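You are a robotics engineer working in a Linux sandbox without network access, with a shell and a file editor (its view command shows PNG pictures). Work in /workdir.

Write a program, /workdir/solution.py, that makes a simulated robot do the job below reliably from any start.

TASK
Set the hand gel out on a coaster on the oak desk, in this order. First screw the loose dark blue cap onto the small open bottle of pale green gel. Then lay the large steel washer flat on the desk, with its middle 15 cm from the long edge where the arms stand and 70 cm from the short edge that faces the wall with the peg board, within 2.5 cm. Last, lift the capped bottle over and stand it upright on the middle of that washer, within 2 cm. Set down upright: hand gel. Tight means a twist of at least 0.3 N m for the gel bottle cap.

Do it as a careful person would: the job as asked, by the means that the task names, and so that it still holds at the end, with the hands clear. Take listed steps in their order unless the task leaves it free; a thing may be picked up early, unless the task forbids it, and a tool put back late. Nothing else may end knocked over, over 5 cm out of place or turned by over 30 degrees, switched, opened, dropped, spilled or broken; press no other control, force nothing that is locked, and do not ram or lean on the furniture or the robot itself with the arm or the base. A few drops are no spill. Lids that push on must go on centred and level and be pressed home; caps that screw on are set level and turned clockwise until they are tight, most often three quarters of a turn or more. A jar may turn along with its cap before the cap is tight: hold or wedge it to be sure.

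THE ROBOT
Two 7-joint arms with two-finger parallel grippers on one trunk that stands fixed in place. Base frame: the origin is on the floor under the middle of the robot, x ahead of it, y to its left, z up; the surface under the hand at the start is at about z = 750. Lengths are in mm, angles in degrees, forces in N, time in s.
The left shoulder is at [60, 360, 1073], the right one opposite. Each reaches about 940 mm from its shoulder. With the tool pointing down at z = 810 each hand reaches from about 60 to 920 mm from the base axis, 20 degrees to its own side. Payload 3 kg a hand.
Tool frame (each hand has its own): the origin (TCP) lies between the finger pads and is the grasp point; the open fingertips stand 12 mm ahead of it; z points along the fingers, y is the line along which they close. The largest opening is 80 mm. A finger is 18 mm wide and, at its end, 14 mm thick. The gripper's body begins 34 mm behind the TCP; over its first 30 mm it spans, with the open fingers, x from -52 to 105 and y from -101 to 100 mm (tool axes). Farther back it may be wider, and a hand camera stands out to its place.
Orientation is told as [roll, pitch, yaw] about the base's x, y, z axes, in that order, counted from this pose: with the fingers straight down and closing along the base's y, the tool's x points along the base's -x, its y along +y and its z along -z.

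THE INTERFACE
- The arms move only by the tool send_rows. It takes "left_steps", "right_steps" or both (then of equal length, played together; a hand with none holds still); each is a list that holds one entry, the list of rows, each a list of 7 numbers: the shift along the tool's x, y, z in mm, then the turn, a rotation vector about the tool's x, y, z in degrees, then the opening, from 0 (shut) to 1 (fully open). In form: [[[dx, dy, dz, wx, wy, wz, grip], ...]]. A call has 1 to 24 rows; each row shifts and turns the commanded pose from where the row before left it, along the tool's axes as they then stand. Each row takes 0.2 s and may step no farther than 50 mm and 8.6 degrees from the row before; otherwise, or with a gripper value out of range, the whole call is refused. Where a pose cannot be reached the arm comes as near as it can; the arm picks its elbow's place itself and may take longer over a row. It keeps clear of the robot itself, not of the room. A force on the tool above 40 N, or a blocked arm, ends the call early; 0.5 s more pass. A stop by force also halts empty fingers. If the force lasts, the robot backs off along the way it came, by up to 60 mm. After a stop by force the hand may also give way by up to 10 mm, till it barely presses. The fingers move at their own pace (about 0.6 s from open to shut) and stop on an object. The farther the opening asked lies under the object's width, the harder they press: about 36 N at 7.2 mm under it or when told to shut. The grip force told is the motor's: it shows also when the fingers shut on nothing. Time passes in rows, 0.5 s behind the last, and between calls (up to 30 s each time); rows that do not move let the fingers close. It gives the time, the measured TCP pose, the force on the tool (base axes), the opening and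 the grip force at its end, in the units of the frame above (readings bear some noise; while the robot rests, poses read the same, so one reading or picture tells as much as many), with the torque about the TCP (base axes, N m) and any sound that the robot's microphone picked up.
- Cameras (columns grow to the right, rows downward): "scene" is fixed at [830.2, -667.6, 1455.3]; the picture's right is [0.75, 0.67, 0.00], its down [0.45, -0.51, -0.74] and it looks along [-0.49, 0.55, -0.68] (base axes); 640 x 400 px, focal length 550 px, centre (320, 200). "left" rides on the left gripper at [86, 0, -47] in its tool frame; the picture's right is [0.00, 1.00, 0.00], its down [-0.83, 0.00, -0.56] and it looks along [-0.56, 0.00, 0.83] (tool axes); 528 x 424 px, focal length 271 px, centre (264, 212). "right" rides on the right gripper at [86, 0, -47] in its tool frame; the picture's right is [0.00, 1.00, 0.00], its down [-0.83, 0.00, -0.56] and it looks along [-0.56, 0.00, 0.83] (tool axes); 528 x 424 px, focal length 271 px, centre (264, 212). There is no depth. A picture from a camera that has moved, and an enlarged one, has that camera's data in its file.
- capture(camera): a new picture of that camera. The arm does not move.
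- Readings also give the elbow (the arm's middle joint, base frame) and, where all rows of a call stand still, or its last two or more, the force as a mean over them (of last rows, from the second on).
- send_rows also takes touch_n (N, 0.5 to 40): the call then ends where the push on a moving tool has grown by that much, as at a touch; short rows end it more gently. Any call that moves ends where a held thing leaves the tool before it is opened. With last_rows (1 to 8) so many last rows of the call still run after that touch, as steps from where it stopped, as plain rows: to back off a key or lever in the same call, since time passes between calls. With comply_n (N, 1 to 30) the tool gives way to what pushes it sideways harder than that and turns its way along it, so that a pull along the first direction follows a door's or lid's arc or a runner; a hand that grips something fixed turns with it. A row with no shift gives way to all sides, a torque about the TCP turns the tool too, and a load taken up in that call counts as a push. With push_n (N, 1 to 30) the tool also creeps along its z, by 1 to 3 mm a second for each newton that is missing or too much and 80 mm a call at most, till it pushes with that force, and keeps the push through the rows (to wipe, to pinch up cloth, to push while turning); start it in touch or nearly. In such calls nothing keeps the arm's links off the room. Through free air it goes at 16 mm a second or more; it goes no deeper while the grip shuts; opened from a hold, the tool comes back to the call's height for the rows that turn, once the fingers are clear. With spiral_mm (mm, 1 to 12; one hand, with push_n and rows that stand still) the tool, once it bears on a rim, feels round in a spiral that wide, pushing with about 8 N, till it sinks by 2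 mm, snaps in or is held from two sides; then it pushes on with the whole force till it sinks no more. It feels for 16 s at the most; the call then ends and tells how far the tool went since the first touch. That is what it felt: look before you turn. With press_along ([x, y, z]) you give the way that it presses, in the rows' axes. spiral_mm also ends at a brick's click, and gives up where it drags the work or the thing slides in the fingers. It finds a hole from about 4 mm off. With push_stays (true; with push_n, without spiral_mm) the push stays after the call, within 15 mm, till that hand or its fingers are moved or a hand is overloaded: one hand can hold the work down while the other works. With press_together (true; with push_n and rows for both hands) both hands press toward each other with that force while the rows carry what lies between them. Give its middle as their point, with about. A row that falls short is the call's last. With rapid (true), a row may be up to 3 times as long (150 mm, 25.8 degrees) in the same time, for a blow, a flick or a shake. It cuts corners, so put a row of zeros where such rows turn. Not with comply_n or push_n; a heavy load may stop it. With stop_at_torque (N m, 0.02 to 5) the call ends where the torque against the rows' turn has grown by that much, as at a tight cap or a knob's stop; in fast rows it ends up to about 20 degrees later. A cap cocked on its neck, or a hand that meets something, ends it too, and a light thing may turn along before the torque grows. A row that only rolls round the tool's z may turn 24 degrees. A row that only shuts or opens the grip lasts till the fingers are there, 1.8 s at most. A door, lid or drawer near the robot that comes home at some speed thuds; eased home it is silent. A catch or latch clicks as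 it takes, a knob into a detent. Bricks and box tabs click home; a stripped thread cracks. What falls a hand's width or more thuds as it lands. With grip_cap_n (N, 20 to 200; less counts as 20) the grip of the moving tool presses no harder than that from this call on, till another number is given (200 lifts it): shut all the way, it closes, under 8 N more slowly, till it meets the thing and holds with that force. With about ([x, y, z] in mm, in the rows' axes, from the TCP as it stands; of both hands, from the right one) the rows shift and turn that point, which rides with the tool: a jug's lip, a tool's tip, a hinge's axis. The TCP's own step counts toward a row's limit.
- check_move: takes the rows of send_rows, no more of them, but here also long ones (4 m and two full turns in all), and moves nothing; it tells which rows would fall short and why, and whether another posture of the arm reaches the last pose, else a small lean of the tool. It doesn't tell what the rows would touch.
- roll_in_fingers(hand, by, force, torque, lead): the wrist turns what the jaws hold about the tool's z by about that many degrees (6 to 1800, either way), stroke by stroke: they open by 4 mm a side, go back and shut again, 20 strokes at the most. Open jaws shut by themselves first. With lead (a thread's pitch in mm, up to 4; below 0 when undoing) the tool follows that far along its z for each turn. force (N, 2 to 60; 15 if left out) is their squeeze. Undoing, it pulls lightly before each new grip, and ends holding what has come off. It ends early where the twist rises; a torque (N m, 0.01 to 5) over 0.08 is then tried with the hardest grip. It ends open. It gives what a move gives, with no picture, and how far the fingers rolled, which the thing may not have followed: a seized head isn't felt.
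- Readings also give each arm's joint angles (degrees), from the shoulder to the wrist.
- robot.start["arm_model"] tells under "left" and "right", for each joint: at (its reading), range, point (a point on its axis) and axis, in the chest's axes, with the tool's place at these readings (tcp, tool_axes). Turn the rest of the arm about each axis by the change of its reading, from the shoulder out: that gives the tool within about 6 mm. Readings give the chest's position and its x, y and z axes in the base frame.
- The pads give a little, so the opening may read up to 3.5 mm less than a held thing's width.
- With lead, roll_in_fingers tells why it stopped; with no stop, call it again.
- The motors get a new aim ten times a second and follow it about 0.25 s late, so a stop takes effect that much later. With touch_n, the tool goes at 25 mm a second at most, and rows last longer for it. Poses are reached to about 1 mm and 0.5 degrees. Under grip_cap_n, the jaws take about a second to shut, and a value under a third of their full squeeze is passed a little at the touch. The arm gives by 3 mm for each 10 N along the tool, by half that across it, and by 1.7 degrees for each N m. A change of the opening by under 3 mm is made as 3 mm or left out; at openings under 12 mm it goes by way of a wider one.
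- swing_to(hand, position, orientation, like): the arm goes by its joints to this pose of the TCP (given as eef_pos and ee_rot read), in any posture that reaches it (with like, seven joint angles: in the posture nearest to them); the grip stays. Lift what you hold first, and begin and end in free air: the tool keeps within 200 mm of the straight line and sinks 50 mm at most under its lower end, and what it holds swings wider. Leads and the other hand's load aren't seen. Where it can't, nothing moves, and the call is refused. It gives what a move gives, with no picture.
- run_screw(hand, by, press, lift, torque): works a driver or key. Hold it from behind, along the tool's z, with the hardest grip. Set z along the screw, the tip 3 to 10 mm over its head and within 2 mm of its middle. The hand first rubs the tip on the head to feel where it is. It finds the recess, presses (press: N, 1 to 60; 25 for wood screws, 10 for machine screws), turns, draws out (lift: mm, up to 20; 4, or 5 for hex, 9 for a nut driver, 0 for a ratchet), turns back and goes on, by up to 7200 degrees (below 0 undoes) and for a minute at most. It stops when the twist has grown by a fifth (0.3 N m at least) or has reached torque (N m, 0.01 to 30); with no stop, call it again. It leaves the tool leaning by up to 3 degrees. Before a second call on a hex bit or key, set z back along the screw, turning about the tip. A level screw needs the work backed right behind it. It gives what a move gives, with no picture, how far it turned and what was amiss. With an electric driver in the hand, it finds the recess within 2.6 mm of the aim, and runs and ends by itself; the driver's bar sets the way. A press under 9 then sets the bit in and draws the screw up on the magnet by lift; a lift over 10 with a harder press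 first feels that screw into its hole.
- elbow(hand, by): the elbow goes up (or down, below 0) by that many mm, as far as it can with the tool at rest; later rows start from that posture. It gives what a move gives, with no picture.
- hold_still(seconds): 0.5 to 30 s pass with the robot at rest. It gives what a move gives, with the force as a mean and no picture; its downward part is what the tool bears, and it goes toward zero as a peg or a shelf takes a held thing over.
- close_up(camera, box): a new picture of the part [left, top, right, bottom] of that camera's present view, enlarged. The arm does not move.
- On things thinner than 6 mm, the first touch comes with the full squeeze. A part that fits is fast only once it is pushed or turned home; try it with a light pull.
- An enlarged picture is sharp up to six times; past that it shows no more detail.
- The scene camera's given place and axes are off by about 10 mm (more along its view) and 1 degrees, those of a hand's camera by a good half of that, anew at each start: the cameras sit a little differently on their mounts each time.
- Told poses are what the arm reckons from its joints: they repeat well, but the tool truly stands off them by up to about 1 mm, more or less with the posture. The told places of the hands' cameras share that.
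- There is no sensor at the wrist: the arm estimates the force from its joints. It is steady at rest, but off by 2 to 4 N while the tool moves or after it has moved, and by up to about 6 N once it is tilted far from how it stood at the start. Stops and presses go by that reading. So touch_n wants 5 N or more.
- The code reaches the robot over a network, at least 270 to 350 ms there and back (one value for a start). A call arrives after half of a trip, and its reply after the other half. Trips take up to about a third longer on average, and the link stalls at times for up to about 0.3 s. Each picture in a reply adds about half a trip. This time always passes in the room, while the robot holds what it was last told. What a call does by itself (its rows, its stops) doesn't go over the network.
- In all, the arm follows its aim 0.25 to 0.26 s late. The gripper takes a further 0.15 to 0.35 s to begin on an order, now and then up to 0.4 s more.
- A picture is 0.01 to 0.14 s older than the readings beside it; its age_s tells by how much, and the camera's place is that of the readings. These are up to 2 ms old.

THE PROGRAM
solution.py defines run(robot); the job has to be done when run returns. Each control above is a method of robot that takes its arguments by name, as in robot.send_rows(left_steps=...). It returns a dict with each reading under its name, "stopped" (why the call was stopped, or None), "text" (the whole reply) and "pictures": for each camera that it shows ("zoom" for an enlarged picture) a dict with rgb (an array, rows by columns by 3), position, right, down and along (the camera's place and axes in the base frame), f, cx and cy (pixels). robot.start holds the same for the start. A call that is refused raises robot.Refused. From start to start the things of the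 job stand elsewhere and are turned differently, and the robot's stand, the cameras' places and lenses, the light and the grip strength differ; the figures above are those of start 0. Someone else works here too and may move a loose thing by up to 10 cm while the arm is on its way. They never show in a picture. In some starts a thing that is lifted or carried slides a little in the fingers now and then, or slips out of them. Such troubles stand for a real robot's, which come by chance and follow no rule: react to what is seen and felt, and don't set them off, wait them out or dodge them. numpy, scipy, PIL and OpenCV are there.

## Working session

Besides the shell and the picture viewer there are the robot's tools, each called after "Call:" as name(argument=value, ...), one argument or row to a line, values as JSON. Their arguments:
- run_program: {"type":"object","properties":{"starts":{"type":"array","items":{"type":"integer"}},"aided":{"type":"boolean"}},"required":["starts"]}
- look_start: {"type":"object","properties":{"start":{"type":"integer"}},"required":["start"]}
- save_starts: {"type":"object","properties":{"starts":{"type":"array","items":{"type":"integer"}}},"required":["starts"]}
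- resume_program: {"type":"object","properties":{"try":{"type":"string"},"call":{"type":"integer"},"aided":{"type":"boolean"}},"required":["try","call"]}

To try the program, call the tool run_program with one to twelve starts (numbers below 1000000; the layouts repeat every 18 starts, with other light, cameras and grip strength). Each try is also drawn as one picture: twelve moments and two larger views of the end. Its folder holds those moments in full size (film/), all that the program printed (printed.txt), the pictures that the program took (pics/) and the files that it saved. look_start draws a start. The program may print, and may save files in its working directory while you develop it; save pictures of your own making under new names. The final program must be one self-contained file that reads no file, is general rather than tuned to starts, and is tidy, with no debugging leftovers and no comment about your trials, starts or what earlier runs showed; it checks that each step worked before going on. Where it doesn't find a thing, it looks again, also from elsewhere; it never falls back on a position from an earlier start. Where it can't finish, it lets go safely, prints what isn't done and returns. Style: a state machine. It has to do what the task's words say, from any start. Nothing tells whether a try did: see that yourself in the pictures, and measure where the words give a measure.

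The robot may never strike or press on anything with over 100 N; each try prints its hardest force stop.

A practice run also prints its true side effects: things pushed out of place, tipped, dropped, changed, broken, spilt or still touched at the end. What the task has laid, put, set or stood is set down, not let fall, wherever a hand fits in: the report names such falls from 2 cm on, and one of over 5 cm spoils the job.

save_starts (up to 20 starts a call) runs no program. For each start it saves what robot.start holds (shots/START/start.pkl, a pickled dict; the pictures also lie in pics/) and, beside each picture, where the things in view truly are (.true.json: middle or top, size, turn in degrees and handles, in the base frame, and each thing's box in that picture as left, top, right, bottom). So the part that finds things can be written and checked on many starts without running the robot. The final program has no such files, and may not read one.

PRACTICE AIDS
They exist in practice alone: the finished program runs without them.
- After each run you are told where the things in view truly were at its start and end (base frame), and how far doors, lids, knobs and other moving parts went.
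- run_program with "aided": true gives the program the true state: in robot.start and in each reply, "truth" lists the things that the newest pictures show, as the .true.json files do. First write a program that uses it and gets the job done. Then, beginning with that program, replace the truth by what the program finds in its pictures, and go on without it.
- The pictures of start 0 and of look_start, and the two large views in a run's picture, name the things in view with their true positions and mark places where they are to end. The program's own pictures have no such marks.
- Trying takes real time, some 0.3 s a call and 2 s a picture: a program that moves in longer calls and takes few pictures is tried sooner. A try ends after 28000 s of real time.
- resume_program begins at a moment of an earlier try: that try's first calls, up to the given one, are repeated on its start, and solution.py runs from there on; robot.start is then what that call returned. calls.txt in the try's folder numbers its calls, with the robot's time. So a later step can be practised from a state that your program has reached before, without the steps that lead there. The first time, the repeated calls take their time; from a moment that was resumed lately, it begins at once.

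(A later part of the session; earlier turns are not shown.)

```bash
cd /workdir && cat src/d_job.py && cat src/z_dev.py
```

```text
# ---------------------------------------------------------------- the job

WORK_SPOT = np.array([600.0, -165.0])       # both arms can work on a bottle that stands about here
RELAY_SPOT = np.array([560.0, 40.0])        # both arms can pick up and set down about here
SURVEY_POSES = {"right": [(450, -330, -15), (500, -50, -10), (660, -180, 0)], "left": [(660, 150, 0), (500, 250, -10)]}
SURVEY_Z = DESK_Z + 360
CAP_GRIP = 18.0                 # the TCP holds the cap this far above its lower rim
BODY_GRIP, SIDE_GRIP = 62.0, 56.0
FINGERTIP = 11.0
CARRY_HEIGHT = 11.0             # low, so that a thing that slips lands unharmed
CARRY_STEP = 12.0
MOST_SETBACKS, MOST_VISITS = 12, 14


class State(Enum):
    SURVEY = auto()
    TAKE_STOCK = auto()
    PLACE_OPEN_BOTTLE = auto()
    FETCH_CAP = auto()
    START_CAP = auto()
    RUN_CAP_DOWN = auto()
    ALIGN_BOTTLE = auto()
    TIGHTEN_CAP = auto()
    LAY_WASHER = auto()
    STAND_BOTTLE = auto()
    CHECK_RESULT = auto()
    LIFT_CAP_OFF = auto()
    SET_UPRIGHT = auto()
    CLEAR_BOTTLE_AWAY = auto()
    DONE = auto()


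class Cap(NamedTuple):
    """The cap as last seen; above is the view of it from straight above."""

    centre: np.ndarray
    axis: np.ndarray
    above: View

    @property
    def xy(self):
        return self.centre[:2]

    @property
    def lying(self):
        return abs(self.axis[2]) < 0.6

    @property
    def on_bottle(self):
        return self.centre[2] > DESK_Z + 60

    @property
    def upright(self):
        return not self.lying and (self.on_bottle or not shows_mouth(self.above, self.centre, self.axis))


def keep_off(*circles):
    """A test for points that lie in any of the (centre, radius) circles."""
    return lambda points: np.any([np.linalg.norm(points - c, axis=1) < r for c, r in circles], axis=0)


class Job:
    def __init__(self, robot):
        self.robot = robot
        readings = dict(robot.start)
        self.left, self.right = Hand(robot, readings, "left"), Hand(robot, readings, "right")
        self.places = {}            # where each thing was last seen or put
        self.cap = None
        self.bottle_yaw = 0.0
        self.near_edge = self.goal = self.clutter = None
        self.started = self.run_down = self.tight = self.washer_laid = False

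    # ------------------------------------------------------------ finding things

    def use(self, hand):
        (self.left if hand is self.right else self.right).rest()
        return hand

    def hands_by_distance(self, xy):
        return sorted((self.right, self.left), key=lambda hand: norm(xy - hand.shoulder))

    def survey_views(self, hand, yaw=0.0):
        self.use(hand)
        for x, y, lean in SURVEY_POSES[hand.side]:
            pose = Pose(at((x, y), SURVEY_Z), yaw, lean)
            if hand.reaches([pose]):
                hand.travel(pose)
                yield hand.look()

    def search(self, name, spot, examine):
        """Examine the thing where it was last; failing that, look over the desk for it from several sides."""
        def guesses():
            if name in self.places:
                yield self.places[name]
            for turn in (0.0, 60.0, -60.0):
                for hand in (self.right, self.left):
                    for view in self.survey_views(hand, turn):
                        yield from (xy for xy, _ in spot(view)[:2])

        for guess in guesses():
            try:
                found = examine(guess)
            except Setback:
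                found = None
            if found is not None:
                return found
        raise Setback(f"the {name} is not to be found")

    @staticmethod
    def centre_over(hand, spot, xy):
        """Bring the camera straight over the thing that is nearest to a place; gives its place or None."""
        for _ in range(4):
            hand.go_above(xy)
            view = hand.look()
            found = [place for place, _ in spot(view)]
            if not found:
                return None
            xy = min(found, key=lambda place: norm(place - xy))
            if norm(xy - view.position[:2]) < 12:
                return xy
        return None

    def find_open_bottle(self):
        def examine(guess):
            hand = self.use(self.right)
            xy = self.centre_over(hand, spot_bottles, guess)
            if xy is None:
                return None
            xy, yaw, quality = trace_bottle(hand.look_closely(at(xy, DESK_Z + SHOULDER_HEIGHT), 38), xy)
            return (xy, yaw) if quality > 0.45 else None

        self.places["bottle"], self.bottle_yaw = self.search("bottle", spot_bottles, examine)
        return self.places["bottle"]

    def find_cap(self, hand=None):
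        """Measure the cap from above and at a slant, wherever and however it lies."""
        def examine(guess):
            eye = self.use(hand or self.hands_by_distance(guess - (0, 100))[0])
            xy = self.centre_over(eye, spot_caps, guess)
            if xy is None:
                return None
            above = eye.look_closely(at(xy, DESK_Z + 55), 42)
            outline = cap_outline(above, at(xy, DESK_Z + 55))
            if outline is None:
                return None
            thickness = (outline + np.roll(outline, len(outline) // 2)).min()
            z = np.clip(above.position[2] - above.f * 2 * CAP_RADIUS / thickness - 8, DESK_Z + 12, DESK_Z + 100)
            middle = above.point(2 * outline @ CIRCLE / len(CIRCLE), z)
            for yaw in eye.yaws(eye.yaw, 70):
                pose = eye.viewpoint(middle, yaw, 215 if z < DESK_Z + 50 else 170, 55)
                if eye.reaches([pose]):
                    eye.travel(pose)
                    slant = eye.look_closely(middle, 42)
                    seen = cap_outline(slant, middle)
                    if seen is not None:
                        centre, axis, misfit = fit_cap([(above, outline), (slant, seen)], middle)
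                        if misfit < 0.7:
                            return Cap(centre, axis, above)
                    if not cap_shows(slant, middle):
                        return None
            return None

        self.cap = self.search("cap", spot_caps, examine)
        self.places["cap"] = self.cap.xy
        if self.started:
            self.places["bottle"] = self.cap.xy
        return self.cap

    def find_capped_bottle(self, hand=None):
        """Measure the capped bottle, which must stand upright; gives the TCP height at which to hold its cap."""
        cap = self.find_cap(hand)
        if not cap.on_bottle or cap.lying:
            raise Setback("the capped bottle does not stand")
        foot = DESK_Z + (WASHER_HEIGHT if norm(cap.xy - self.places.get("washer", (0, 0))) < WASHER_RADIUS else 0)
        _, self.bottle_yaw, quality = trace_bottle(cap.above, cap.xy, foot)
        if quality < 0.35:
            raise Setback("the bottle does not show under its cap")
        return foot + CAP_SEATED + CAP_GRIP

    def find_washer(self):
        def examine(xy):
            for _ in range(3):
                hand = self.use(self.hands_by_distance(xy)[0])
                ways = ([hand.viewpoint(at(xy, DESK_Z), yaw, 240, 62)] for yaw in hand.yaws(0, 45))
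                hand.travel(hand.first_in_reach(ways)[0])
                found, quality = trace_washer(plan_round(hand.look(), xy, 150, DESK_Z + WASHER_HEIGHT, 1.0))
                if quality < 0.4:
                    return None
                if norm(found - xy) < 40:
                    return found
                xy = found
            return None

        self.places["washer"] = self.search("washer", spot_washers, examine)
        return self.places["washer"]

    def calibrate_camera(self, hand):
        """Find how the hand's camera sits on its mount from looks at the standing cap from all round."""
        def examine(guess):
            xy = self.centre_over(self.use(hand), spot_caps, guess)
            if xy is None:
                return None
            middle, sightings = at(xy, DESK_Z + CAP_HEIGHT / 2), []
            looks = [(205, 60, 0), (290, 72, 0), (240, 47, 0), (235, 90, -20)]
            for i, yaw in enumerate(sorted(hand.yaws(20, 40), reverse=hand is self.left)):
                pose = hand.viewpoint(middle, yaw, *looks[i % len(looks)])
                if hand.reaches([pose]):
                    hand.travel(pose)
                    view = hand.look_closely(middle, 48)
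                    sightings.append((view, cap_outline(view, middle)))
            sightings = [(view, outline) for view, outline in sightings if outline is not None]
            while len(sightings) >= 4:
                mount, xy, misfits = calibrate(sightings, xy)
                if misfits.max() < 0.7:
                    return mount, xy
                del sightings[misfits.argmax()]
            return None

        hand.mount, self.places["cap"] = self.search("cap", spot_caps, examine)

    def measure_desk(self, views):
        """Find the near edge and the edge toward the peg board, and from them the washer's place."""
        points = [p for view in views for p in edge_points(view, 180)]
        toward, distance, support = straight_edge(points, np.arange(165, 195, 0.1))
        if support < 8:
            raise Setback("the desk's near edge is not to be found")
        hand, outward = self.use(self.left), bearing(toward) - 90
        end_points, seen_in = [], 0
        for along in (860, 940, 760, 1020, 660):
            over = toward * (distance - 75) + heading(outward) * along
            pose = hand.viewpoint(at(over, DESK_Z), wrap(outward - 90), 350, 90, -20)
            if not hand.reaches([pose]):
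                continue
            hand.travel(pose)
            view = hand.look()
            points += edge_points(view, 180)
            found = edge_points(view, outward)
            end_points += found
            seen_in += len(found) >= 4
            if seen_in >= 2 and straight_edge(end_points, [outward])[2] >= max(8, 0.7 * len(end_points)):
                break
        else:
            raise Setback("the desk's edge toward the peg board is not to be found")
        toward, distance, _ = straight_edge(points, np.arange(165, 195, 0.1))
        sideways, length, _ = straight_edge(end_points, [bearing(toward) - 90])
        self.near_edge = toward, distance
        self.goal = toward * (distance - FROM_NEAR_EDGE) + sideways * (length - FROM_PEG_BOARD_EDGE)

    # ------------------------------------------------------------ free places and ways

    def inside_edge(self, points):
        toward, distance = self.near_edge
        return distance - points @ toward

    def free_spot(self, near, blocked, room=45.0):
        """The nearest place on the desk that is not blocked and has that much room from other things."""
        grid = near + np.mgrid[-300:301:10, -300:301:10].reshape(2, -1).T
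        free = ~blocked(grid) & (self.inside_edge(grid) > 90) & (self.clutter.query(grid)[0] > room)
        if not free.any():
            raise Setback("there is no free place on the desk")
        return min(grid[free], key=lambda xy: norm(xy - near))

    def way_round(self, start, end, blocked):
        """The corners of a short way over the desk that is not blocked, but for right at its start."""
        def trouble(via):
            path = np.vstack([np.linspace(start, via, 30), np.linspace(via, end, 30)])
            bad = blocked(path) | (self.inside_edge(path) < 30) | (self.clutter.query(path)[0] < 38)
            return norm(via - start) + norm(end - via) + 20 * bad @ np.r_[
                np.full(30, norm(via - start) / 30), np.full(30, norm(end - via) / 30)]

        middle = (start + end) / 2
        vias = [middle] + [c + r * heading(a) for c in (start, middle, end) for r in (60, 120, 200)
                           for a in range(0, 360, 30)]
        return [min(vias, key=trouble), end]

    def work_spot(self, cap_room):
        """Where the bottle should stand to be worked on: where it is, if that will do."""
        others = [(self.places[name], room) for name, room in (("cap", cap_room), ("washer", 110))
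                  if name in self.places]
        best, here = self.free_spot(WORK_SPOT, keep_off(*others)), self.places["bottle"]
        will_do = all(norm(here - xy) > room - 10 for xy, room in others)
        return here if will_do and norm(here - WORK_SPOT) < norm(best - WORK_SPOT) + 25 else best

    def washer_circle(self):
        return self.places.get("washer", np.zeros(2)), WASHER_RADIUS + 30

    # ------------------------------------------------------------ grasping and carrying

    def take_cap(self, hand, pose, force=HARD_GRIP):
        """Grasp the cap, on the desk or on the bottle, after a last look that it is still there."""
        hand.opening = 52.0
        hand.travel(pose.raised_to(pose.position[2] + 55))
        if not cap_shows(hand.look_closely(self.cap.centre, 45), self.cap.centre):
            raise Setback("the cap is no longer where it was")
        hand.reach_in(pose)
        hand.grasp(2 * CAP_RADIUS, force)

    @staticmethod
    def carry(hand, way, yaw=None):
        """Lift the load just off the desk and take it along a way."""
        z, yaw = hand.position[2] + CARRY_HEIGHT, hand.yaw if yaw is None else yaw
        hand.move(hand.pose.raised_to(z), step=4)
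        hand.move(*[Pose(at(xy, z), yaw, hand.lean) for xy in way], step=CARRY_STEP, turn=5, within=1.5)

    @staticmethod
    def set_down(hand, z):
        """Set the load down, which should bear with the TCP about at z, and draw the hand up."""
        hand.touch_down(z, 8)
        hand.release()
        hand.move(hand.pose.raised_to(hand.position[2] + 20), hand.pose.raised_to(CLEAR_Z), step=20)

    def move_capped_bottle(self, z, to, turn=0.0):
        """Carry the capped bottle elsewhere, turning it clockwise by an angle on the way."""
        start = self.places["bottle"]
        way = self.way_round(start, to, keep_off(self.washer_circle()))
        for hand in self.hands_by_distance(to - (0, 100)):
            for yaw in hand.yaws(self.bottle_yaw, 180):
                if hand.reaches([Pose(at(start, z + 55), yaw), Pose(at(start, z), yaw), Pose(at(to, z), yaw - turn)]):
                    self.take_cap(self.use(hand), Pose(at(start, z), yaw))
                    self.carry(hand, way, yaw - turn)
                    self.places["bottle"] = self.places["cap"] = to
                    return self.set_down(hand, DESK_Z + CAP_SEATED + CAP_GRIP)
        raise Setback("neither arm can carry the bottle there")

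    # ------------------------------------------------------------ states

    def survey(self):
        views = {}
        for hand in (self.right, self.left):
            views[hand] = list(self.survey_views(hand))
            caps = [seen for view in views[hand] for seen in spot_caps(view)]
            if caps and "cap" not in self.places:
                self.places["cap"] = max(caps, key=lambda seen: seen[1])[0]
            self.calibrate_camera(hand)
< truncated lines 337-463 >
...                                         for yaw in hand.yaws(hand.yaw, 45))[0])
            hand.screw(turn, step=8)
            hand.release()
        else:
            return State.TIGHTEN_CAP
        return State.ALIGN_BOTTLE

    def tighten_cap(self):
        """The left hand holds the bottle from the side and reads the twist; the right one, leaning away, turns."""
        turner, holder, xy = self.right, self.left, self.places["bottle"]
        turn = Pose(at(xy, DESK_Z + CAP_SEATED + CAP_GRIP - 1), 105, 45)
        hold = Pose(at(xy + (0, 3), DESK_Z + SIDE_GRIP), 90, -82)
        turner.opening, holder.opening = 52.0, FULL_OPENING
        turner.travel(Pose(at(xy - (0, 70), CLEAR_Z + 15), 90))
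        turner.move(Pose(at(xy - (0, 70), CLEAR_Z + 15), 90, 45))
        holder.move(Pose(at(xy + (0, 280), CLEAR_Z + 100), 0), Pose(at(xy + (0, 140), CLEAR_Z + 15), 90, -82))
        holder.move(hold.backed(85), step=25)
        if not cap_shows(holder.look(), self.cap.centre):
            raise Setback("the bottle is no longer where it was")
        holder.reach_in(hold)
        holder.grasp(BOTTLE_SHORT, HARD_GRIP)
        turner.move(turn.backed(45), step=25)
        turner.reach_in(turn)
        twist = 0.0
        for stroke in range(8):
            if stroke:
                turner.move(turn, turn=5, within=0.5)
            turner.grasp(2 * CAP_RADIUS, HARD_GRIP)
            turner.pause()
            slack, twists = holder.read("moment")[2], [0.0]
            while len(twists) <= 10 and twist < TWIST_AIM:
                turner.screw(4, step=1.5)
                turner.pause(3)
                twists.append(slack - holder.read("moment")[2])
                twist = max(twist, (twists[-1] + twists[-2]) / 2)
            turner.release(26)
            if twist >= TWIST_ENOUGH:
                break
        turner.move(turner.pose.backed(60), step=20)
        holder.release(45)
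        holder.rest()
        if twist < TWIST_ENOUGH:
            raise Setback(f"the cap took a twist of only {twist:.2f} N m")
        print(f"The cap is tight: it took a twist of {twist:.2f} N m.")
        self.tight = True
        return State.LAY_WASHER

    def lay_washer(self):
        start, bottle = self.find_washer(), self.places["bottle"]
        self.washer_laid = norm(start - self.goal) < WASHER_TOLERANCE
        if self.washer_laid:
            return State.STAND_BOTTLE
        if norm(bottle - start) < 94 or norm(bottle - self.goal) < 150:
            return State.CLEAR_BOTTLE_AWAY
        hand, yaw, way = self.plan_washer_carry(start, bottle)
        z = DESK_Z + FINGERTIP
        self.use(hand).opening = FULL_OPENING
        hand.travel(Pose(at(start, z + 95), yaw))
        xy, quality = trace_washer(plan_round(hand.look(), start, 70, DESK_Z + WASHER_HEIGHT, 0.7))
        if quality < 0.4 or norm(xy - start) > 8:
            return State.LAY_WASHER
        hand.reach_in(Pose(at(xy, z + 10), yaw))
        hand.touch_down(z, 6)
        if hand.position[2] > z + 2.5:
            raise Setback("a finger came down on the washer")
        hand.move(hand.pose.raised_to(hand.position[2] + 0.8))
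        hand.grasp(2 * WASHER_RADIUS, HARD_GRIP)
        self.carry(hand, way)
        self.places["washer"] = way[-1]
        self.set_down(hand, z)
        return State.LAY_WASHER

    def plan_washer_carry(self, start, bottle):
        """(hand, yaw, way) that take the washer to its place, or else to where the other arm reaches it."""
        def crowding(yaw):
            return sum(under_hand(xy, yaw, self.clutter.data, 15).sum() for xy in (start, end)) // 5

        z = DESK_Z + FINGERTIP
        for end in (self.goal, self.free_spot(RELAY_SPOT, keep_off((bottle, 160)), room=70)):
            for hand in self.hands_by_distance(end):
                for yaw in sorted(hand.yaws(bearing(bottle - start), 30), key=crowding):
                    if under_hand(start, yaw, bottle, 35):
                        continue
                    way = self.way_round(start, end, lambda path: under_hand(path, yaw, bottle, 35))
                    if hand.reaches([Pose(at(start, z + 125), yaw)] + [Pose(at(xy, z), yaw) for xy in [start] + way]):
                        return hand, yaw, way
        raise Setback("neither arm can carry the washer")

    def stand_bottle(self):
        z = self.find_capped_bottle()
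        start = self.places["bottle"]
        across = heading(self.bottle_yaw + 90)
        across *= 1 if across @ (start - self.goal) > 0 else -1
        beside = self.places["washer"] + 75 * across
        way = self.way_round(start, beside, keep_off(self.washer_circle()))
        choices = ((hand, yaw) for hand in self.hands_by_distance(self.goal) for yaw in hand.yaws(self.bottle_yaw, 180)
                   if hand.reaches([Pose(at(start, z + 55), yaw)]
                                   + [Pose(at(xy, z + 20), yaw) for xy in [start, *way, self.goal]]))
        hand, yaw = next(choices, (None, None))
        if hand is None:
            self.move_capped_bottle(z, self.free_spot(RELAY_SPOT, keep_off((self.places["washer"], 110))))
            return State.STAND_BOTTLE
        self.take_cap(self.use(hand), Pose(at(start, z), yaw), LIGHT_GRIP)
        self.carry(hand, way)
        washer, quality = trace_washer(plan_round(hand.look(), self.goal, 70, DESK_Z + WASHER_HEIGHT, 0.7))
        self.places["bottle"] = self.places["cap"] = beside
        if quality < 0.35 or norm(washer - self.goal) > WASHER_TOLERANCE + 3:
            self.set_down(hand, z)
            return State.LAY_WASHER
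        self.places["washer"] = washer
        for offset in (FOOT_OFFSET, FOOT_OFFSET + 2, FOOT_OFFSET + 4):
            bearing_z = DESK_Z + WASHER_HEIGHT + CAP_SEATED + hand.overhang()
            hand.move(hand.pose.raised_to(bearing_z + 7), step=4)
            hand.move(Pose(at(washer + offset * across, bearing_z + 7), yaw), step=CARRY_STEP, within=0.7)
            self.places["bottle"] = self.places["cap"] = hand.position[:2]
            hand.touch_down(bearing_z, 8)
            hand.release()
            hand.pause()
            if cap_side_shift(hand.look_closely(hand.position, 35), hand.position, hand.axes) < 6:
                hand.move(hand.pose.raised_to(CLEAR_Z + 10), step=8)
                return State.CHECK_RESULT
            hand.grasp(2 * CAP_RADIUS, LIGHT_GRIP)
        raise Setback("the bottle leans on the washer")

    def check_result(self):
        let_go_at = self.places["bottle"]
        self.find_capped_bottle()
        washer, quality = trace_washer(plan_round(self.cap.above, self.cap.xy, 60, DESK_Z + WASHER_HEIGHT, 0.5))
        if quality < 0.25:
            raise Setback("the washer does not show under the bottle")
        self.places["washer"] = washer
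        off_goal, off_washer = norm(washer - self.goal), norm(self.cap.xy - washer)
        if off_goal > WASHER_TOLERANCE + 6:
            return State.LAY_WASHER
        if off_washer > BOTTLE_TOLERANCE or norm(self.cap.xy - let_go_at) > 8:
            return State.STAND_BOTTLE
        print(f"The washer lies {off_goal:.0f} mm from its place; the bottle stands on it, {off_washer:.0f} mm from its middle.")
        return State.DONE

    def clear_bottle_away(self):
        """Take the bottle out of the way of the hand that has to move the washer."""
        z = self.find_capped_bottle()
        spot = self.free_spot(RELAY_SPOT - (0, 80), keep_off((self.places["washer"], 160), (self.goal, 180)))
        self.move_capped_bottle(z, spot)
        return State.LAY_WASHER

    def lift_cap_off(self):
        """Put a cap that has come to rest on the neck's rim back on the desk."""
        hand, cap = self.use(self.right), self.cap
        spot = self.free_spot(cap.xy - (100, 100), keep_off((cap.xy, 160), self.washer_circle()))
        grip, over = hand.first_in_reach([Pose(cap.centre + 5 * UP, yaw), Pose(at(spot, CLEAR_Z), yaw)]
                                         for yaw in hand.yaws(hand.yaw, 45))
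        self.take_cap(hand, grip)
        hand.travel(over.raised_to(DESK_Z + CAP_GRIP + 15), step=20)
        self.places["cap"] = spot
        self.set_down(hand, DESK_Z + CAP_GRIP)
        return State.TAKE_STOCK

    def body_side(self, cap):
        """On which side along its axis a lying cap has the bottle: 1, -1, or 0 for neither."""
        hand = self.use(self.hands_by_distance(cap.xy)[0])
        hand.go_above(cap.xy)
        view = hand.look()
        tints = [np.nan_to_num(view.sample(view.blue + 2 * view.green, disc(cap.centre + side * 55 * cap.axis, 9)))
                 for side in (1, -1)]
        lead = np.median(tints[0]) - np.median(tints[1])
        return int(np.sign(lead)) if abs(lead) > 0.08 else 0

    def mouth_side(self, hand, cap):
        """On which side along its axis a lying cap is open: 1 or -1."""
        pose = hand.first_in_reach([hand.viewpoint(cap.centre, yaw, 240, 47)]
                                   for yaw in hand.yaws(bearing(cap.axis), 180))[0]
        hand.travel(pose)
        view = hand.look_closely(cap.centre, 35)
        facing = np.sign(cap.axis @ (view.position - cap.centre))
        return facing if shows_mouth(view, cap.centre, cap.axis) else -facing

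    def set_upright(self):
        """Take a fallen cap, with its bottle if it is on it, and tip it a quarter turn toward standing."""
        cap, with_bottle = self.cap, self.started
        hand = self.hands_by_distance(cap.xy)[0] if with_bottle else self.right
        others = [(self.places[name], room) for name, room in (("washer", 130), ("bottle", 0 if with_bottle else 190))
                  if name in self.places]
        spot = self.free_spot(np.array([540.0, 0.0 if hand is self.left else -300.0]), keep_off(*others), room=90)
        if cap.lying:
            side = self.body_side(cap) if with_bottle else self.mouth_side(self.use(hand), cap)
            yaws = hand.yaws(bearing(side * cap.axis), 360)
        else:
            yaws = hand.yaws(hand.yaw, 45)
        grip = at(cap.xy, max(cap.centre[2] + 3, DESK_Z + 15))
        reach = CAP_SEATED + CAP_HEIGHT / 2
        if with_bottle:
            swing = [(12 - a, DESK_Z + 12 + reach * heading(a)[1] + 19 * heading(a)[0]) for a in range(0, 91, 15)]
            bearing_z = DESK_Z + reach
        else:
            swing, bearing_z = [(12, CLEAR_Z), (-58, CLEAR_Z), (-58, DESK_Z + 35)], DESK_Z + 20
        away = [yaw for yaw in (0, -45, 45, -90, 90)
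                if with_bottle or heading(yaw) @ (self.places["bottle"] - spot) < 60]
        for yaw, last_yaw in ((a, b) for a in yaws for b in away):
            way = [Pose(grip, yaw, 12), Pose(at(grip, swing[0][1]), yaw, 12)]
            way += [Pose(at(spot, z), last_yaw, lean) for lean, z in swing]
            if hand.reaches(way + [way[-1].raised_to(bearing_z - 8)]):
                self.take_cap(self.use(hand), way[0])
                hand.move(*way[1:], step=CARRY_STEP, turn=5)
                break
        else:
            # The wrist cannot take it the right way round: first turn it where it is easier to get at.
            bearing_z = grip[2]
            way = hand.first_in_reach([Pose(grip, yaw), Pose(at(grip, swing[0][1]), yaw),
                                       Pose(at(spot, swing[0][1]), yaw + turn), Pose(at(spot, grip[2] + 12), yaw + turn)]
                                      for yaw in hand.yaws(bearing(cap.axis), 180) for turn in (90, -90))
            self.take_cap(self.use(hand), way[0])
            hand.move(*way[1:], step=CARRY_STEP, turn=5)
        self.places["cap"] = spot
        hand.touch_down(bearing_z, 10)
        hand.release()
        hand.move(hand.pose.backed(45), step=15)
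        return State.TAKE_STOCK

    # ------------------------------------------------------------ running

    def let_go(self):
        """Set down whatever a hand still holds, and draw both hands clear."""
        for hand in (self.right, self.left):
            try:
                if hand.held_width and abs(hand.lean) < 30:
                    hand.feel_toward(hand.pose.raised_to(DESK_Z + FINGERTIP), 2.0, 5)
            except Setback:
                pass
            try:
                if hand.position[2] < CLEAR_Z or hand.held_width:
                    hand.release(30)
                    hand.move(hand.pose.backed(45), step=10)
            except Setback:
                pass
        for hand in (self.right, self.left):
            try:
                hand.rest()
            except Setback:
                pass

    def run(self):
        state, visits, setbacks = State.SURVEY, Counter(), 0
        while state is not State.DONE and setbacks < MOST_SETBACKS and visits[state] < MOST_VISITS:
            visits[state] += 1
            try:
                state = getattr(self, state.name.lower())()
            except (Setback, self.robot.Refused) as setback:
                print(f"Setback in {state.name}: {setback}.")
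                setbacks += 1
                self.let_go()
                state = State.TAKE_STOCK
        self.let_go()
        if state is State.DONE:
            print("The job is done.")
            return
        steps = ((self.tight, "screwing the cap tight"), (self.washer_laid, "laying the washer in its place"),
                 (False, "standing the bottle on the washer"))
        print("Not done: " + "; ".join(step for done, step in steps if not done) + ".")


def run(robot):
    Job(robot).run()


# ---- dev wrapper
def run(robot):
    import pickle, time
    T = {}; n = [0]; log = []
    class P:
        Refused = robot.Refused; start = robot.start
        def __getattr__(s, k):
            def f(**a):
                o = getattr(robot, k)(**a); n[0] += 1
                for x in o.get('truth') or []: T[x['name']] = x
                if o.get('stopped'): print('   stop', n[0], o['stopped'][:110])
                if 'heard' in o['text']: print('   heard', n[0], [l for l in o['text'].split('\n') if 'heard' in l])
                return o
            return f
    for x in robot.start.get('truth') or []: T[x['name']] = x
    job = Job(P())
    def tr():
        return ' '.join(f"{k[0]}{np.round(T[k]['centre']).astype(int).tolist()}y{T[k]['yaw']:.0f}t{T[k]['tilt']}" for k in ('hand gel bottle', 'gel bottle cap', 'large steel washer') if k in T)
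    for st in State:
        nm = st.name.lower()
        if hasattr(job, nm):
            def w(f=getattr(job, nm), nm=nm):
                try: return f()
                finally: print(f"{nm} call {n[0]} t{job.left.readings['time_s']:.0f}", {k[0]: np.round(v, 1).tolist() for k, v in job.places.items()}, f"y{job.bottle_yaw:.0f}", '|', tr())
            setattr(job, nm, w)
    job.run()
    print('mounts', job.right.mount.round(1), job.left.mount.round(1), 'goal', None if job.goal is None else job.goal.round(1), 'true', np.array(T['oak desk top']['top'][:2]) + [15, 50] if T else None)
    pickle.dump(None if job.clutter is None else job.clutter.data, open('clutter.pkl', 'wb'))
```

```bash
cd /workdir && sed -n 328,470p src/d_job.py
```

```text
    def survey(self):
        views = {}
        for hand in (self.right, self.left):
            views[hand] = list(self.survey_views(hand))
            caps = [seen for view in views[hand] for seen in spot_caps(view)]
            if caps and "cap" not in self.places:
                self.places["cap"] = max(caps, key=lambda seen: seen[1])[0]
            self.calibrate_camera(hand)
            for view in views[hand]:
                view.remount(hand.mount)
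        views = views[self.right] + views[self.left]
        self.measure_desk(views)
        for name, spot in (("bottle", spot_bottles), ("washer", spot_washers)):
            found = [seen for view in views for seen in spot(view) if seen[0][1] < self.goal[1] + 120]
            if found:
                self.places[name] = max(found, key=lambda seen: seen[1])[0]
        covered = covered_places(views)
        covered = covered[(self.inside_edge(covered) > 15) & ~keep_off(*[(xy, 55) for xy in self.places.values()])(covered)]
        self.clutter = cKDTree(np.vstack([covered, np.zeros(2)]))
        return State.PLACE_OPEN_BOTTLE

    def take_stock(self):
        """After a setback: see how the cap stands, and go on from the step that this calls for."""
        if self.clutter is None:
            return State.SURVEY
        cap = self.find_cap()
        if not cap.on_bottle:
            if self.started and cap.lying and self.body_side(cap):
                return State.SET_UPRIGHT
            self.started = self.run_down = self.tight = False
            return State.PLACE_OPEN_BOTTLE
        if not self.started and cap.centre[2] - CAP_HEIGHT / 2 > DESK_Z + (CAP_STARTED + BOTTLE_HEIGHT) / 2:
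            return State.LIFT_CAP_OFF
        self.started, self.places["bottle"] = True, cap.xy
        if self.tight:
            return State.LAY_WASHER
        return State.ALIGN_BOTTLE if self.run_down else State.RUN_CAP_DOWN

    def place_open_bottle(self):
        """Bring the open bottle to where both arms can work on it, with room to pick the cap up."""
        hand, start = self.right, self.find_open_bottle()
        spot = self.work_spot(cap_room=105 if self.cap is None or self.cap.upright else 155)
        if spot is start:
            return State.FETCH_CAP
        z = DESK_Z + BODY_GRIP
        hover, grip, _ = hand.first_in_reach([Pose(at(start, z + 60), yaw), Pose(at(start, z), yaw), Pose(at(spot, z), yaw)]
                                             for yaw in hand.yaws(self.bottle_yaw, 180))
        hand.opening = 70.0
        hand.travel(hover)
        if bottle_shift(hand.look(), start, self.bottle_yaw) > 12:
            return State.PLACE_OPEN_BOTTLE
        hand.reach_in(grip)
        hand.grasp(BOTTLE_SHORT, LIGHT_GRIP)
        self.carry(hand, self.way_round(start, spot, keep_off((self.places["cap"], 48), self.washer_circle())))
        self.places["bottle"] = spot
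        self.set_down(hand, z)
        return State.PLACE_OPEN_BOTTLE

    def fetch_cap(self):
        hand, bottle = self.right, self.places["bottle"]
        cap = self.find_cap(hand)
        if cap.on_bottle:
            return State.TAKE_STOCK
        if norm(cap.xy - bottle) < (94 if cap.upright else 144):
            return State.PLACE_OPEN_BOTTLE
        if not cap.upright:
            return State.SET_UPRIGHT
        z = cap.centre[2] - CAP_HEIGHT / 2
        z = CAP_GRIP + (DESK_Z if z < DESK_Z + 2.5 else z)
        grip = hand.first_in_reach([Pose(at(cap.xy, z), yaw)] for yaw in hand.yaws(bearing(bottle - cap.xy), 30)
                                   if not under_hand(cap.xy, yaw, bottle, 35))[0]
        self.take_cap(hand, grip)
        return State.START_CAP

    def start_cap(self):
        """Set the held cap on the neck. Where it lands on the rim, try the likeliest place that is left."""
        hand, neck, rim = self.right, self.places["bottle"], DESK_Z + BOTTLE_HEIGHT
        home = hand.pose
        yaw = hand.first_in_reach([Pose(at(neck, CLEAR_Z), yaw), Pose(at(neck, rim), yaw - 240)]
                                  for yaw in (175, 195, 155))[0].yaw
        hand.travel(Pose(at(neck, CLEAR_Z), yaw), step=20)
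        if bottle_shift(hand.look(), neck, self.bottle_yaw) < 12:
            offsets = np.dstack(np.mgrid[-4:4:0.1, -4:4:0.1])
            spread = np.hypot(offsets @ heading(yaw) / 1.2, offsets @ heading(yaw + 90) / 0.8)
            belief = (1 + spread ** 2 / 5) ** -3.5
            overhang = hand.overhang()
            for _ in range(16):
                offset = offsets.reshape(-1, 2)[gaussian_filter(belief, 4).argmax()]
                hand.move(hand.pose.raised_to(rim + overhang + 5), step=10)
                hand.move(Pose(at(neck + offset, rim + overhang + 5), yaw), within=0.3)
                if not hand.feel_toward(hand.pose.raised_to(DESK_Z + CAP_SEATED + overhang - 4), 1.5, 5):
                    break
                overhang = hand.overhang()
                if hand.position[2] - overhang < DESK_Z + (CAP_STARTED + BOTTLE_HEIGHT) / 2:
                    self.started, self.places["cap"] = True, neck
                    return State.RUN_CAP_DOWN
                belief[np.linalg.norm(neck + offsets - hand.position[:2], axis=2) < 0.7] *= 0.1
        hand.travel(home.raised_to(home.position[2] + 15), step=20)
        self.set_down(hand, home.position[2])
        raise Setback("the cap did not go onto the neck")

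    def run_cap_down(self):
        """Turn the cap down to its seat, pressing so that the desk keeps the bottle from turning along."""
        hand, stroke, press = self.right, 240.0, 2.6
        travel = CAP_STARTED - CAP_SEATED
        if hand.held_width is None:
            z = self.find_capped_bottle(hand) + travel / 2
            self.take_cap(hand, hand.first_in_reach([Pose(at(self.cap.xy, z), yaw), Pose(at(self.cap.xy, z), yaw - stroke)]
                                                    for yaw in (175, 195, 155))[0])
        for i in range(3):
            if i:
                xy, yaw = hand.position[:2], hand.yaw + stroke
                hand.screw(-stroke, step=22)
                hand.move(Pose(at(xy, DESK_Z + CAP_SEATED + travel + CAP_GRIP), yaw), within=0.5)
                hand.grasp(2 * CAP_RADIUS, HARD_GRIP)
            advance = min(travel, THREAD_PITCH * stroke / 360)
            travel -= advance
            hand.nudge(press)
            hand.screw(stroke, advance)
            hand.nudge(-press)
            hand.release()
        self.run_down = True
        return State.ALIGN_BOTTLE

    def align_bottle(self):
        """Stand the capped bottle at the work spot with its flat faces toward the left hand's fingers."""
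        hand = self.right
        z = self.find_capped_bottle(hand)
        here, turn = self.places["bottle"], (self.bottle_yaw - 90) % 180
        spot = self.work_spot(cap_room=0)
        if spot is not here:
            self.move_capped_bottle(z, spot, wrap(turn, 180))
        elif abs(wrap(turn, 180)) > 7:
            self.take_cap(hand, hand.first_in_reach([Pose(at(here, z), yaw), Pose(at(here, z), yaw - turn)]
                                                    for yaw in hand.yaws(hand.yaw, 45))[0])
            hand.screw(turn, step=8)
            hand.release()
        else:
            return State.TIGHTEN_CAP
        return State.ALIGN_BOTTLE

    def tighten_cap(self):
```

Call:
run_program(
  starts=[6],
  aided=true,
)

```text
start 6: the program ran to its end; ended at 504 s after 342 calls; force stops 0; side effects: none; picture: runs/022_start6/film.png
truly, at the start (base frame, mm): hand gel bottle middle [456.0, -223.0, 794.0], turned 131.0 degrees; large steel washer middle [707.0, 46.0, 752.0], turned -25.0 degrees; oak desk top top [475.0, 200.0, 750.0], turned -90.0 degrees; blue press top middle [500.0, -100.0, 774.0], turned to 0.0 degrees (shut 0.0, open 20.0); gel bottle cap middle [500.0, -100.0, 760.0], turned -90.0 degrees; rechargeable battery middle [637.0, 429.0, 778.0], turned 95.0 degrees; rechargeable battery middle [673.0, 429.0, 778.0], turned -16.0 degrees; rechargeable battery middle [637.0, 465.0, 778.0], turned 58.0 degrees; rechargeable battery middle [673.0, 465.0, 778.0], turned -53.0 degrees
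truly, at the end (base frame, mm): hand gel bottle middle [503.0, 251.0, 799.0], turned -89.0 degrees; large steel washer middle [492.0, 250.0, 752.0], turned -25.0 degrees; oak desk top top [475.0, 200.0, 750.0], turned -90.0 degrees; parts scale tare button middle [444.0, -660.0, 769.0], slid to -0.0 (shut 0.0, open 2.0); parts scale middle [530.0, -605.0, 759.0], turned -90.0 degrees; rechargeable battery middle [637.0, 501.0, 778.0], turned 21.0 degrees; blue press top middle [503.0, 251.0, 854.0], turned to 0.0 degrees (shut 0.0, open 20.0); rechargeable battery middle [637.0, 465.0, 778.0], turned 58.0 degrees; gel bottle cap middle [503.0, 251.0, 840.0], turned 179.0 degrees; rechargeable battery middle [637.0, 429.0, 778.0], turned 95.0 degrees; rechargeable battery middle [673.0, 501.0, 778.0], turned -90.0 degrees; rechargeable battery middle [673.0, 465.0, 778.0], turned -53.0 degrees; battery rack middle [655.0, 465.0, 761.0], turned -90.0 degrees; rechargeable battery middle [673.0, 429.0, 778.0], turned -16.0 degrees; motor switch middle [582.0, -794.0, 791.0], slid to 0.0 (shut 0.0, open 12.0); motor test rig lid middle [611.0, -800.0, 807.0], turned to -0.0 degrees (shut 0.0, open 125.0)
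truly, parts that move: blue press top turns from 0 (shut) to 20 (open) degrees: 0 at the start, 0 to 0 on the way, 0 at the end; motor test rig lid turns from 0 (shut) to 125 (open) degrees: -0 at the start, -0 to -0 on the way, -0 at the end; test button slides from 0 (shut) to 2 (open) mm: -0 at the start, -0 to -0 on the way, -0 at the end; battery tester lid turns from 0 (shut) to 125 (open) degrees: -0 at the start, -0 to -0 on the way, -0 at the end; heat dial turns from -135 (shut) to 135 (open) degrees: -135 at the start, -135 to -135 on the way, -135 at the end; soldering station button slides from 0 (shut) to 2 (open) mm: -0 at the start, -0 to -0 on the way, -0 at the end; front thumb screw turns from 0 (shut) to 720 (open) degrees: 0 at the start, 0 to 0 on the way, 0 at the end; back thumb screw turns from 0 (shut) to 720 (open) degrees: 0 at the start, 0 to 0 on the way, 0 at the end
]} y131 | h[628, -181, 794]y-166t0 g[628, -181, 836]y118t0 l[707, 46, 752]y-25t0
   stop 214 stopped in row 9 (right hand): the force on the tool changed by as much as was asked; the commanded pose now l
   stop 215 stopped in row 3 (right hand): the force on the tool changed by as much as was asked; the commanded pose now l
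align_bottle call 219 t307 {'c': [600.0, -165.0], 'b': [600.0, -165.0], 'w': [707.5, 46.3]} y12 | h[600, -165, 794]y-88t0 g[600, -165, 836]y-164t0 l[707, 46, 752]y-25t0
align_bottle call 226 t312 {'c': [600.4, -165.9], 'b': [600.4, -165.9], 'w': [707.5, 46.3]} y91 | h[600, -165, 794]y-88t0 g[600, -165, 836]y-164t0 l[707, 46, 752]y-25t0
The cap is tight: it took a twist of 0.53 N m.
tighten_cap call 264 t379 {'c': [600.4, -165.9], 'b': [600.4, -165.9], 'w': [707.5, 46.3]} y91 | h[600, -165, 794]y-89t0 g[600, -165, 836]y178t0 l[707, 46, 752]y-25t0
   stop 277 stopped in row 9 (left hand): the force on the tool changed by as much as was asked; the commanded pose now li
   stop 278 stopped in row 4 (left hand): the force on the tool changed by as much as was asked; the commanded pose now li
   stop 284 stopped in row 10 (left hand): the force on the tool changed by as much as was asked; the commanded pose now l
   stop 285 stopped in row 3 (left hand): the force on the tool changed by as much as was asked; the commanded pose now li
lay_washer call 289 t425 {'c': [600.4, -165.9], 'b': [600.4, -165.9], 'w': [490.5, 250.2]} y91 | h[600, -165, 794]y-89t0 g[600, -165, 836]y178t0 l[492, 250, 752]y-25t0
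lay_washer call 292 t427 {'c': [600.4, -165.9], 'b': [600.4, -165.9], 'w': [491.8, 249.7]} y91 | h[600, -165, 794]y-89t0 g[600, -165, 836]y178t0 l[492, 250, 752]y-25t0
   stop 325 stopped in row 8 (right hand): the force on the tool changed by as much as was asked; the commanded pose now l
   stop 326 stopped in row 4 (right hand): the force on the tool changed by as much as was asked; the commanded pose now l
stand_bottle call 332 t485 {'c': [503.0, 249.0], 'b': [503.0, 249.0], 'w': [492.9, 248.9]} y93 | h[503, 251, 799]y-89t0 g[503, 251, 840]y179t0 l[492, 250, 752]y-25t0
The washer lies 2 mm from its place; the bottle stands on it, 11 mm from its middle.
check_result call 341 t499 {'c': [503.6, 249.8], 'b': [503.6, 249.8], 'w': [492.5, 249.9]} y93 | h[503, 251, 799]y-89t0 g[503, 251, 840]y179t0 l[492, 250, 752]y-25t0
The job is done.
mounts [-4.6 -6.6 -2.8  0.  -0.1 -0.8] [ -3.6   6.  -10.5   0.6   0.5  -0.2] goal [490.5 250.2] true [490. 250.]
```

```bash
cd /workdir && cut -c1-260 runs/022_start6/printed.txt; ls runs/022_start6 runs/022_start6/pics | head -80; cp solution.py tmp/sol_022.py
```

```text
survey call 81 t97 {'c': [500.4, -100.2], 'b': [458.0, -222.0], 'w': [707.5, 46.3]} y0 | h[456, -223, 794]y131t0 g[500, -100, 760]y-90t0 l[707, 46, 752]y-25t0
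   stop 97 stopped in row 11 (right hand): the force on the tool changed by as much as was asked; the commanded pose now 
   stop 98 stopped in row 4 (right hand): the force on the tool changed by as much as was asked; the commanded pose now l
place_open_bottle call 102 t138 {'c': [500.4, -100.2], 'b': [600.0, -165.0], 'w': [707.5, 46.3]} y129 | h[601, -165, 794]y131t0 g[500, -100, 760]y-90t0 l[707, 46, 752]y-25t0
place_open_bottle call 106 t140 {'c': [500.4, -100.2], 'b': [600.9, -165.3], 'w': [707.5, 46.3]} y132 | h[601, -165, 794]y131t0 g[500, -100, 760]y-90t0 l[707, 46, 752]y-25t0
fetch_cap call 113 t146 {'c': [499.9, -100.7], 'b': [600.9, -165.3], 'w': [707.5, 46.3]} y132 | h[601, -165, 794]y131t0 g[500, -100, 760]y-90t0 l[707, 46, 752]y-25t0
   stop 128 stopped in row 9 (right hand): the force on the tool changed by as much as was asked; the commanded pose now l
   stop 129 stopped in row 3 (right hand): the force on the tool changed by as much as was asked; the commanded pose now l
place_open_bottle call 133 t177 {'c': [499.9, -100.7], 'b': [630.0, -185.0], 'w': [707.5, 46.3]} y132 | h[629, -185, 794]y130t0 g[500, -100, 760]y-90t0 l[707, 46, 752]y-25t0
place_open_bottle call 137 t179 {'c': [499.9, -100.7], 'b': [628.8, -185.0], 'w': [707.5, 46.3]} y131 | h[629, -185, 794]y130t0 g[500, -100, 760]y-90t0 l[707, 46, 752]y-25t0
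fetch_cap call 152 t198 {'c': [499.8, -100.7], 'b': [628.8, -185.0], 'w': [707.5, 46.3]} y131 | h[629, -185, 794]y130t0 g[500, -100, 760]y-90t0 l[707, 46, 752]y-25t0
   stop 162 stopped in row 11 (right hand): the force on the tool changed by as much as was asked; the commanded pose now 
   stop 163 stopped in row 4 (right hand): the force on the tool changed by as much as was asked; the commanded pose now l
start_cap call 164 t218 {'c': [628.8, -185.0], 'b': [628.8, -185.0], 'w': [707.5, 46.3]} y131 | h[630, -185, 795]y130t0 g[630, -185, 840]y118t0 l[707, 46, 752]y-25t0
run_cap_down call 197 t274 {'c': [628.8, -185.0], 'b': [628.8, -185.0], 'w': [707.5, 46.3]} y131 | h[628, -181, 794]y-166t0 g[628, -181, 836]y118t0 l[707, 46, 752]y-25t0
   stop 214 stopped in row 9 (right hand): the force on the tool changed by as much as was asked; the commanded pose now l
   stop 215 stopped in row 3 (right hand): the force on the tool changed by as much as was asked; the commanded pose now l
align_bottle call 219 t307 {'c': [600.0, -165.0], 'b': [600.0, -165.0], 'w': [707.5, 46.3]} y12 | h[600, -165, 794]y-88t0 g[600, -165, 836]y-164t0 l[707, 46, 752]y-25t0
align_bottle call 226 t312 {'c': [600.4, -165.9], 'b': [600.4, -165.9], 'w': [707.5, 46.3]} y91 | h[600, -165, 794]y-88t0 g[600, -165, 836]y-164t0 l[707, 46, 752]y-25t0
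The cap is tight: it took a twist of 0.53 N m.
tighten_cap call 264 t379 {'c': [600.4, -165.9], 'b': [600.4, -165.9], 'w': [707.5, 46.3]} y91 | h[600, -165, 794]y-89t0 g[600, -165, 836]y178t0 l[707, 46, 752]y-25t0
   stop 277 stopped in row 9 (left hand): the force on the tool changed by as much as was asked; the commanded pose now li
   stop 278 stopped in row 4 (left hand): the force on the tool changed by as much as was asked; the commanded pose now li
   stop 284 stopped in row 10 (left hand): the force on the tool changed by as much as was asked; the commanded pose now l
   stop 285 stopped in row 3 (left hand): the force on the tool changed by as much as was asked; the commanded pose now li
lay_washer call 289 t425 {'c': [600.4, -165.9], 'b': [600.4, -165.9], 'w': [490.5, 250.2]} y91 | h[600, -165, 794]y-89t0 g[600, -165, 836]y178t0 l[492, 250, 752]y-25t0
lay_washer call 292 t427 {'c': [600.4, -165.9], 'b': [600.4, -165.9], 'w': [491.8, 249.7]} y91 | h[600, -165, 794]y-89t0 g[600, -165, 836]y178t0 l[492, 250, 752]y-25t0
   stop 325 stopped in row 8 (right hand): the force on the tool changed by as much as was asked; the commanded pose now l
   stop 326 stopped in row 4 (right hand): the force on the tool changed by as much as was asked; the commanded pose now l
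stand_bottle call 332 t485 {'c': [503.0, 249.0], 'b': [503.0, 249.0], 'w': [492.9, 248.9]} y93 | h[503, 251, 799]y-89t0 g[503, 251, 840]y179t0 l[492, 250, 752]y-25t0
The washer lies 2 mm from its place; the bottle stands on it, 11 mm from its middle.
check_result call 341 t499 {'c': [503.6, 249.8], 'b': [503.6, 249.8], 'w': [492.5, 249.9]} y93 | h[503, 251, 799]y-89t0 g[503, 251, 840]y179t0 l[492, 250, 752]y-25t0
The job is done.
mounts [-4.6 -6.6 -2.8  0.  -0.1 -0.8] [ -3.6   6.  -10.5   0.6   0.5  -0.2] goal [490.5 250.2] true [490. 250.]
runs/022_start6:
calls.txt
clutter.pkl
film
film.png
pics
printed.txt
solution.py

runs/022_start6/pics:
000_left.json
000_left.png
000_right.json
000_right.png
000_scene.json
000_scene.png
005_right.json
005_right.png
008_right.json
008_right.png
012_right.json
012_right.png
015_right.json
015_right.png
019_zoom.json
019_zoom.png
022_zoom.json
022_zoom.png
026_zoom.json
026_zoom.png
029_zoom.json
029_zoom.png
033_zoom.json
033_zoom.png
036_zoom.json
036_zoom.png
040_zoom.json
040_zoom.png
043_zoom.json
043_zoom.png
050_left.json
050_left.png
054_left.json
054_left.png
058_left.json
058_left.png
061_zoom.json
061_zoom.png
065_zoom.json
065_zoom.png
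068_zoom.json
068_zoom.png
072_zoom.json
072_zoom.png
076_zoom.json
076_zoom.png
079_zoom.json
079_zoom.png
083_zoom.json
083_zoom.png
086_zoom.json
086_zoom.png
092_left.json
092_left.png
096_left.json
096_left.png
101_right.json
101_right.png
102_zoom.json
102_zoom.png
106_right.json
106_right.png
125_right.json
125_right.png
126_zoom.json
126_zoom.png
130_right.json
130_right.png
131_zoom.json
131_zoom.png
```

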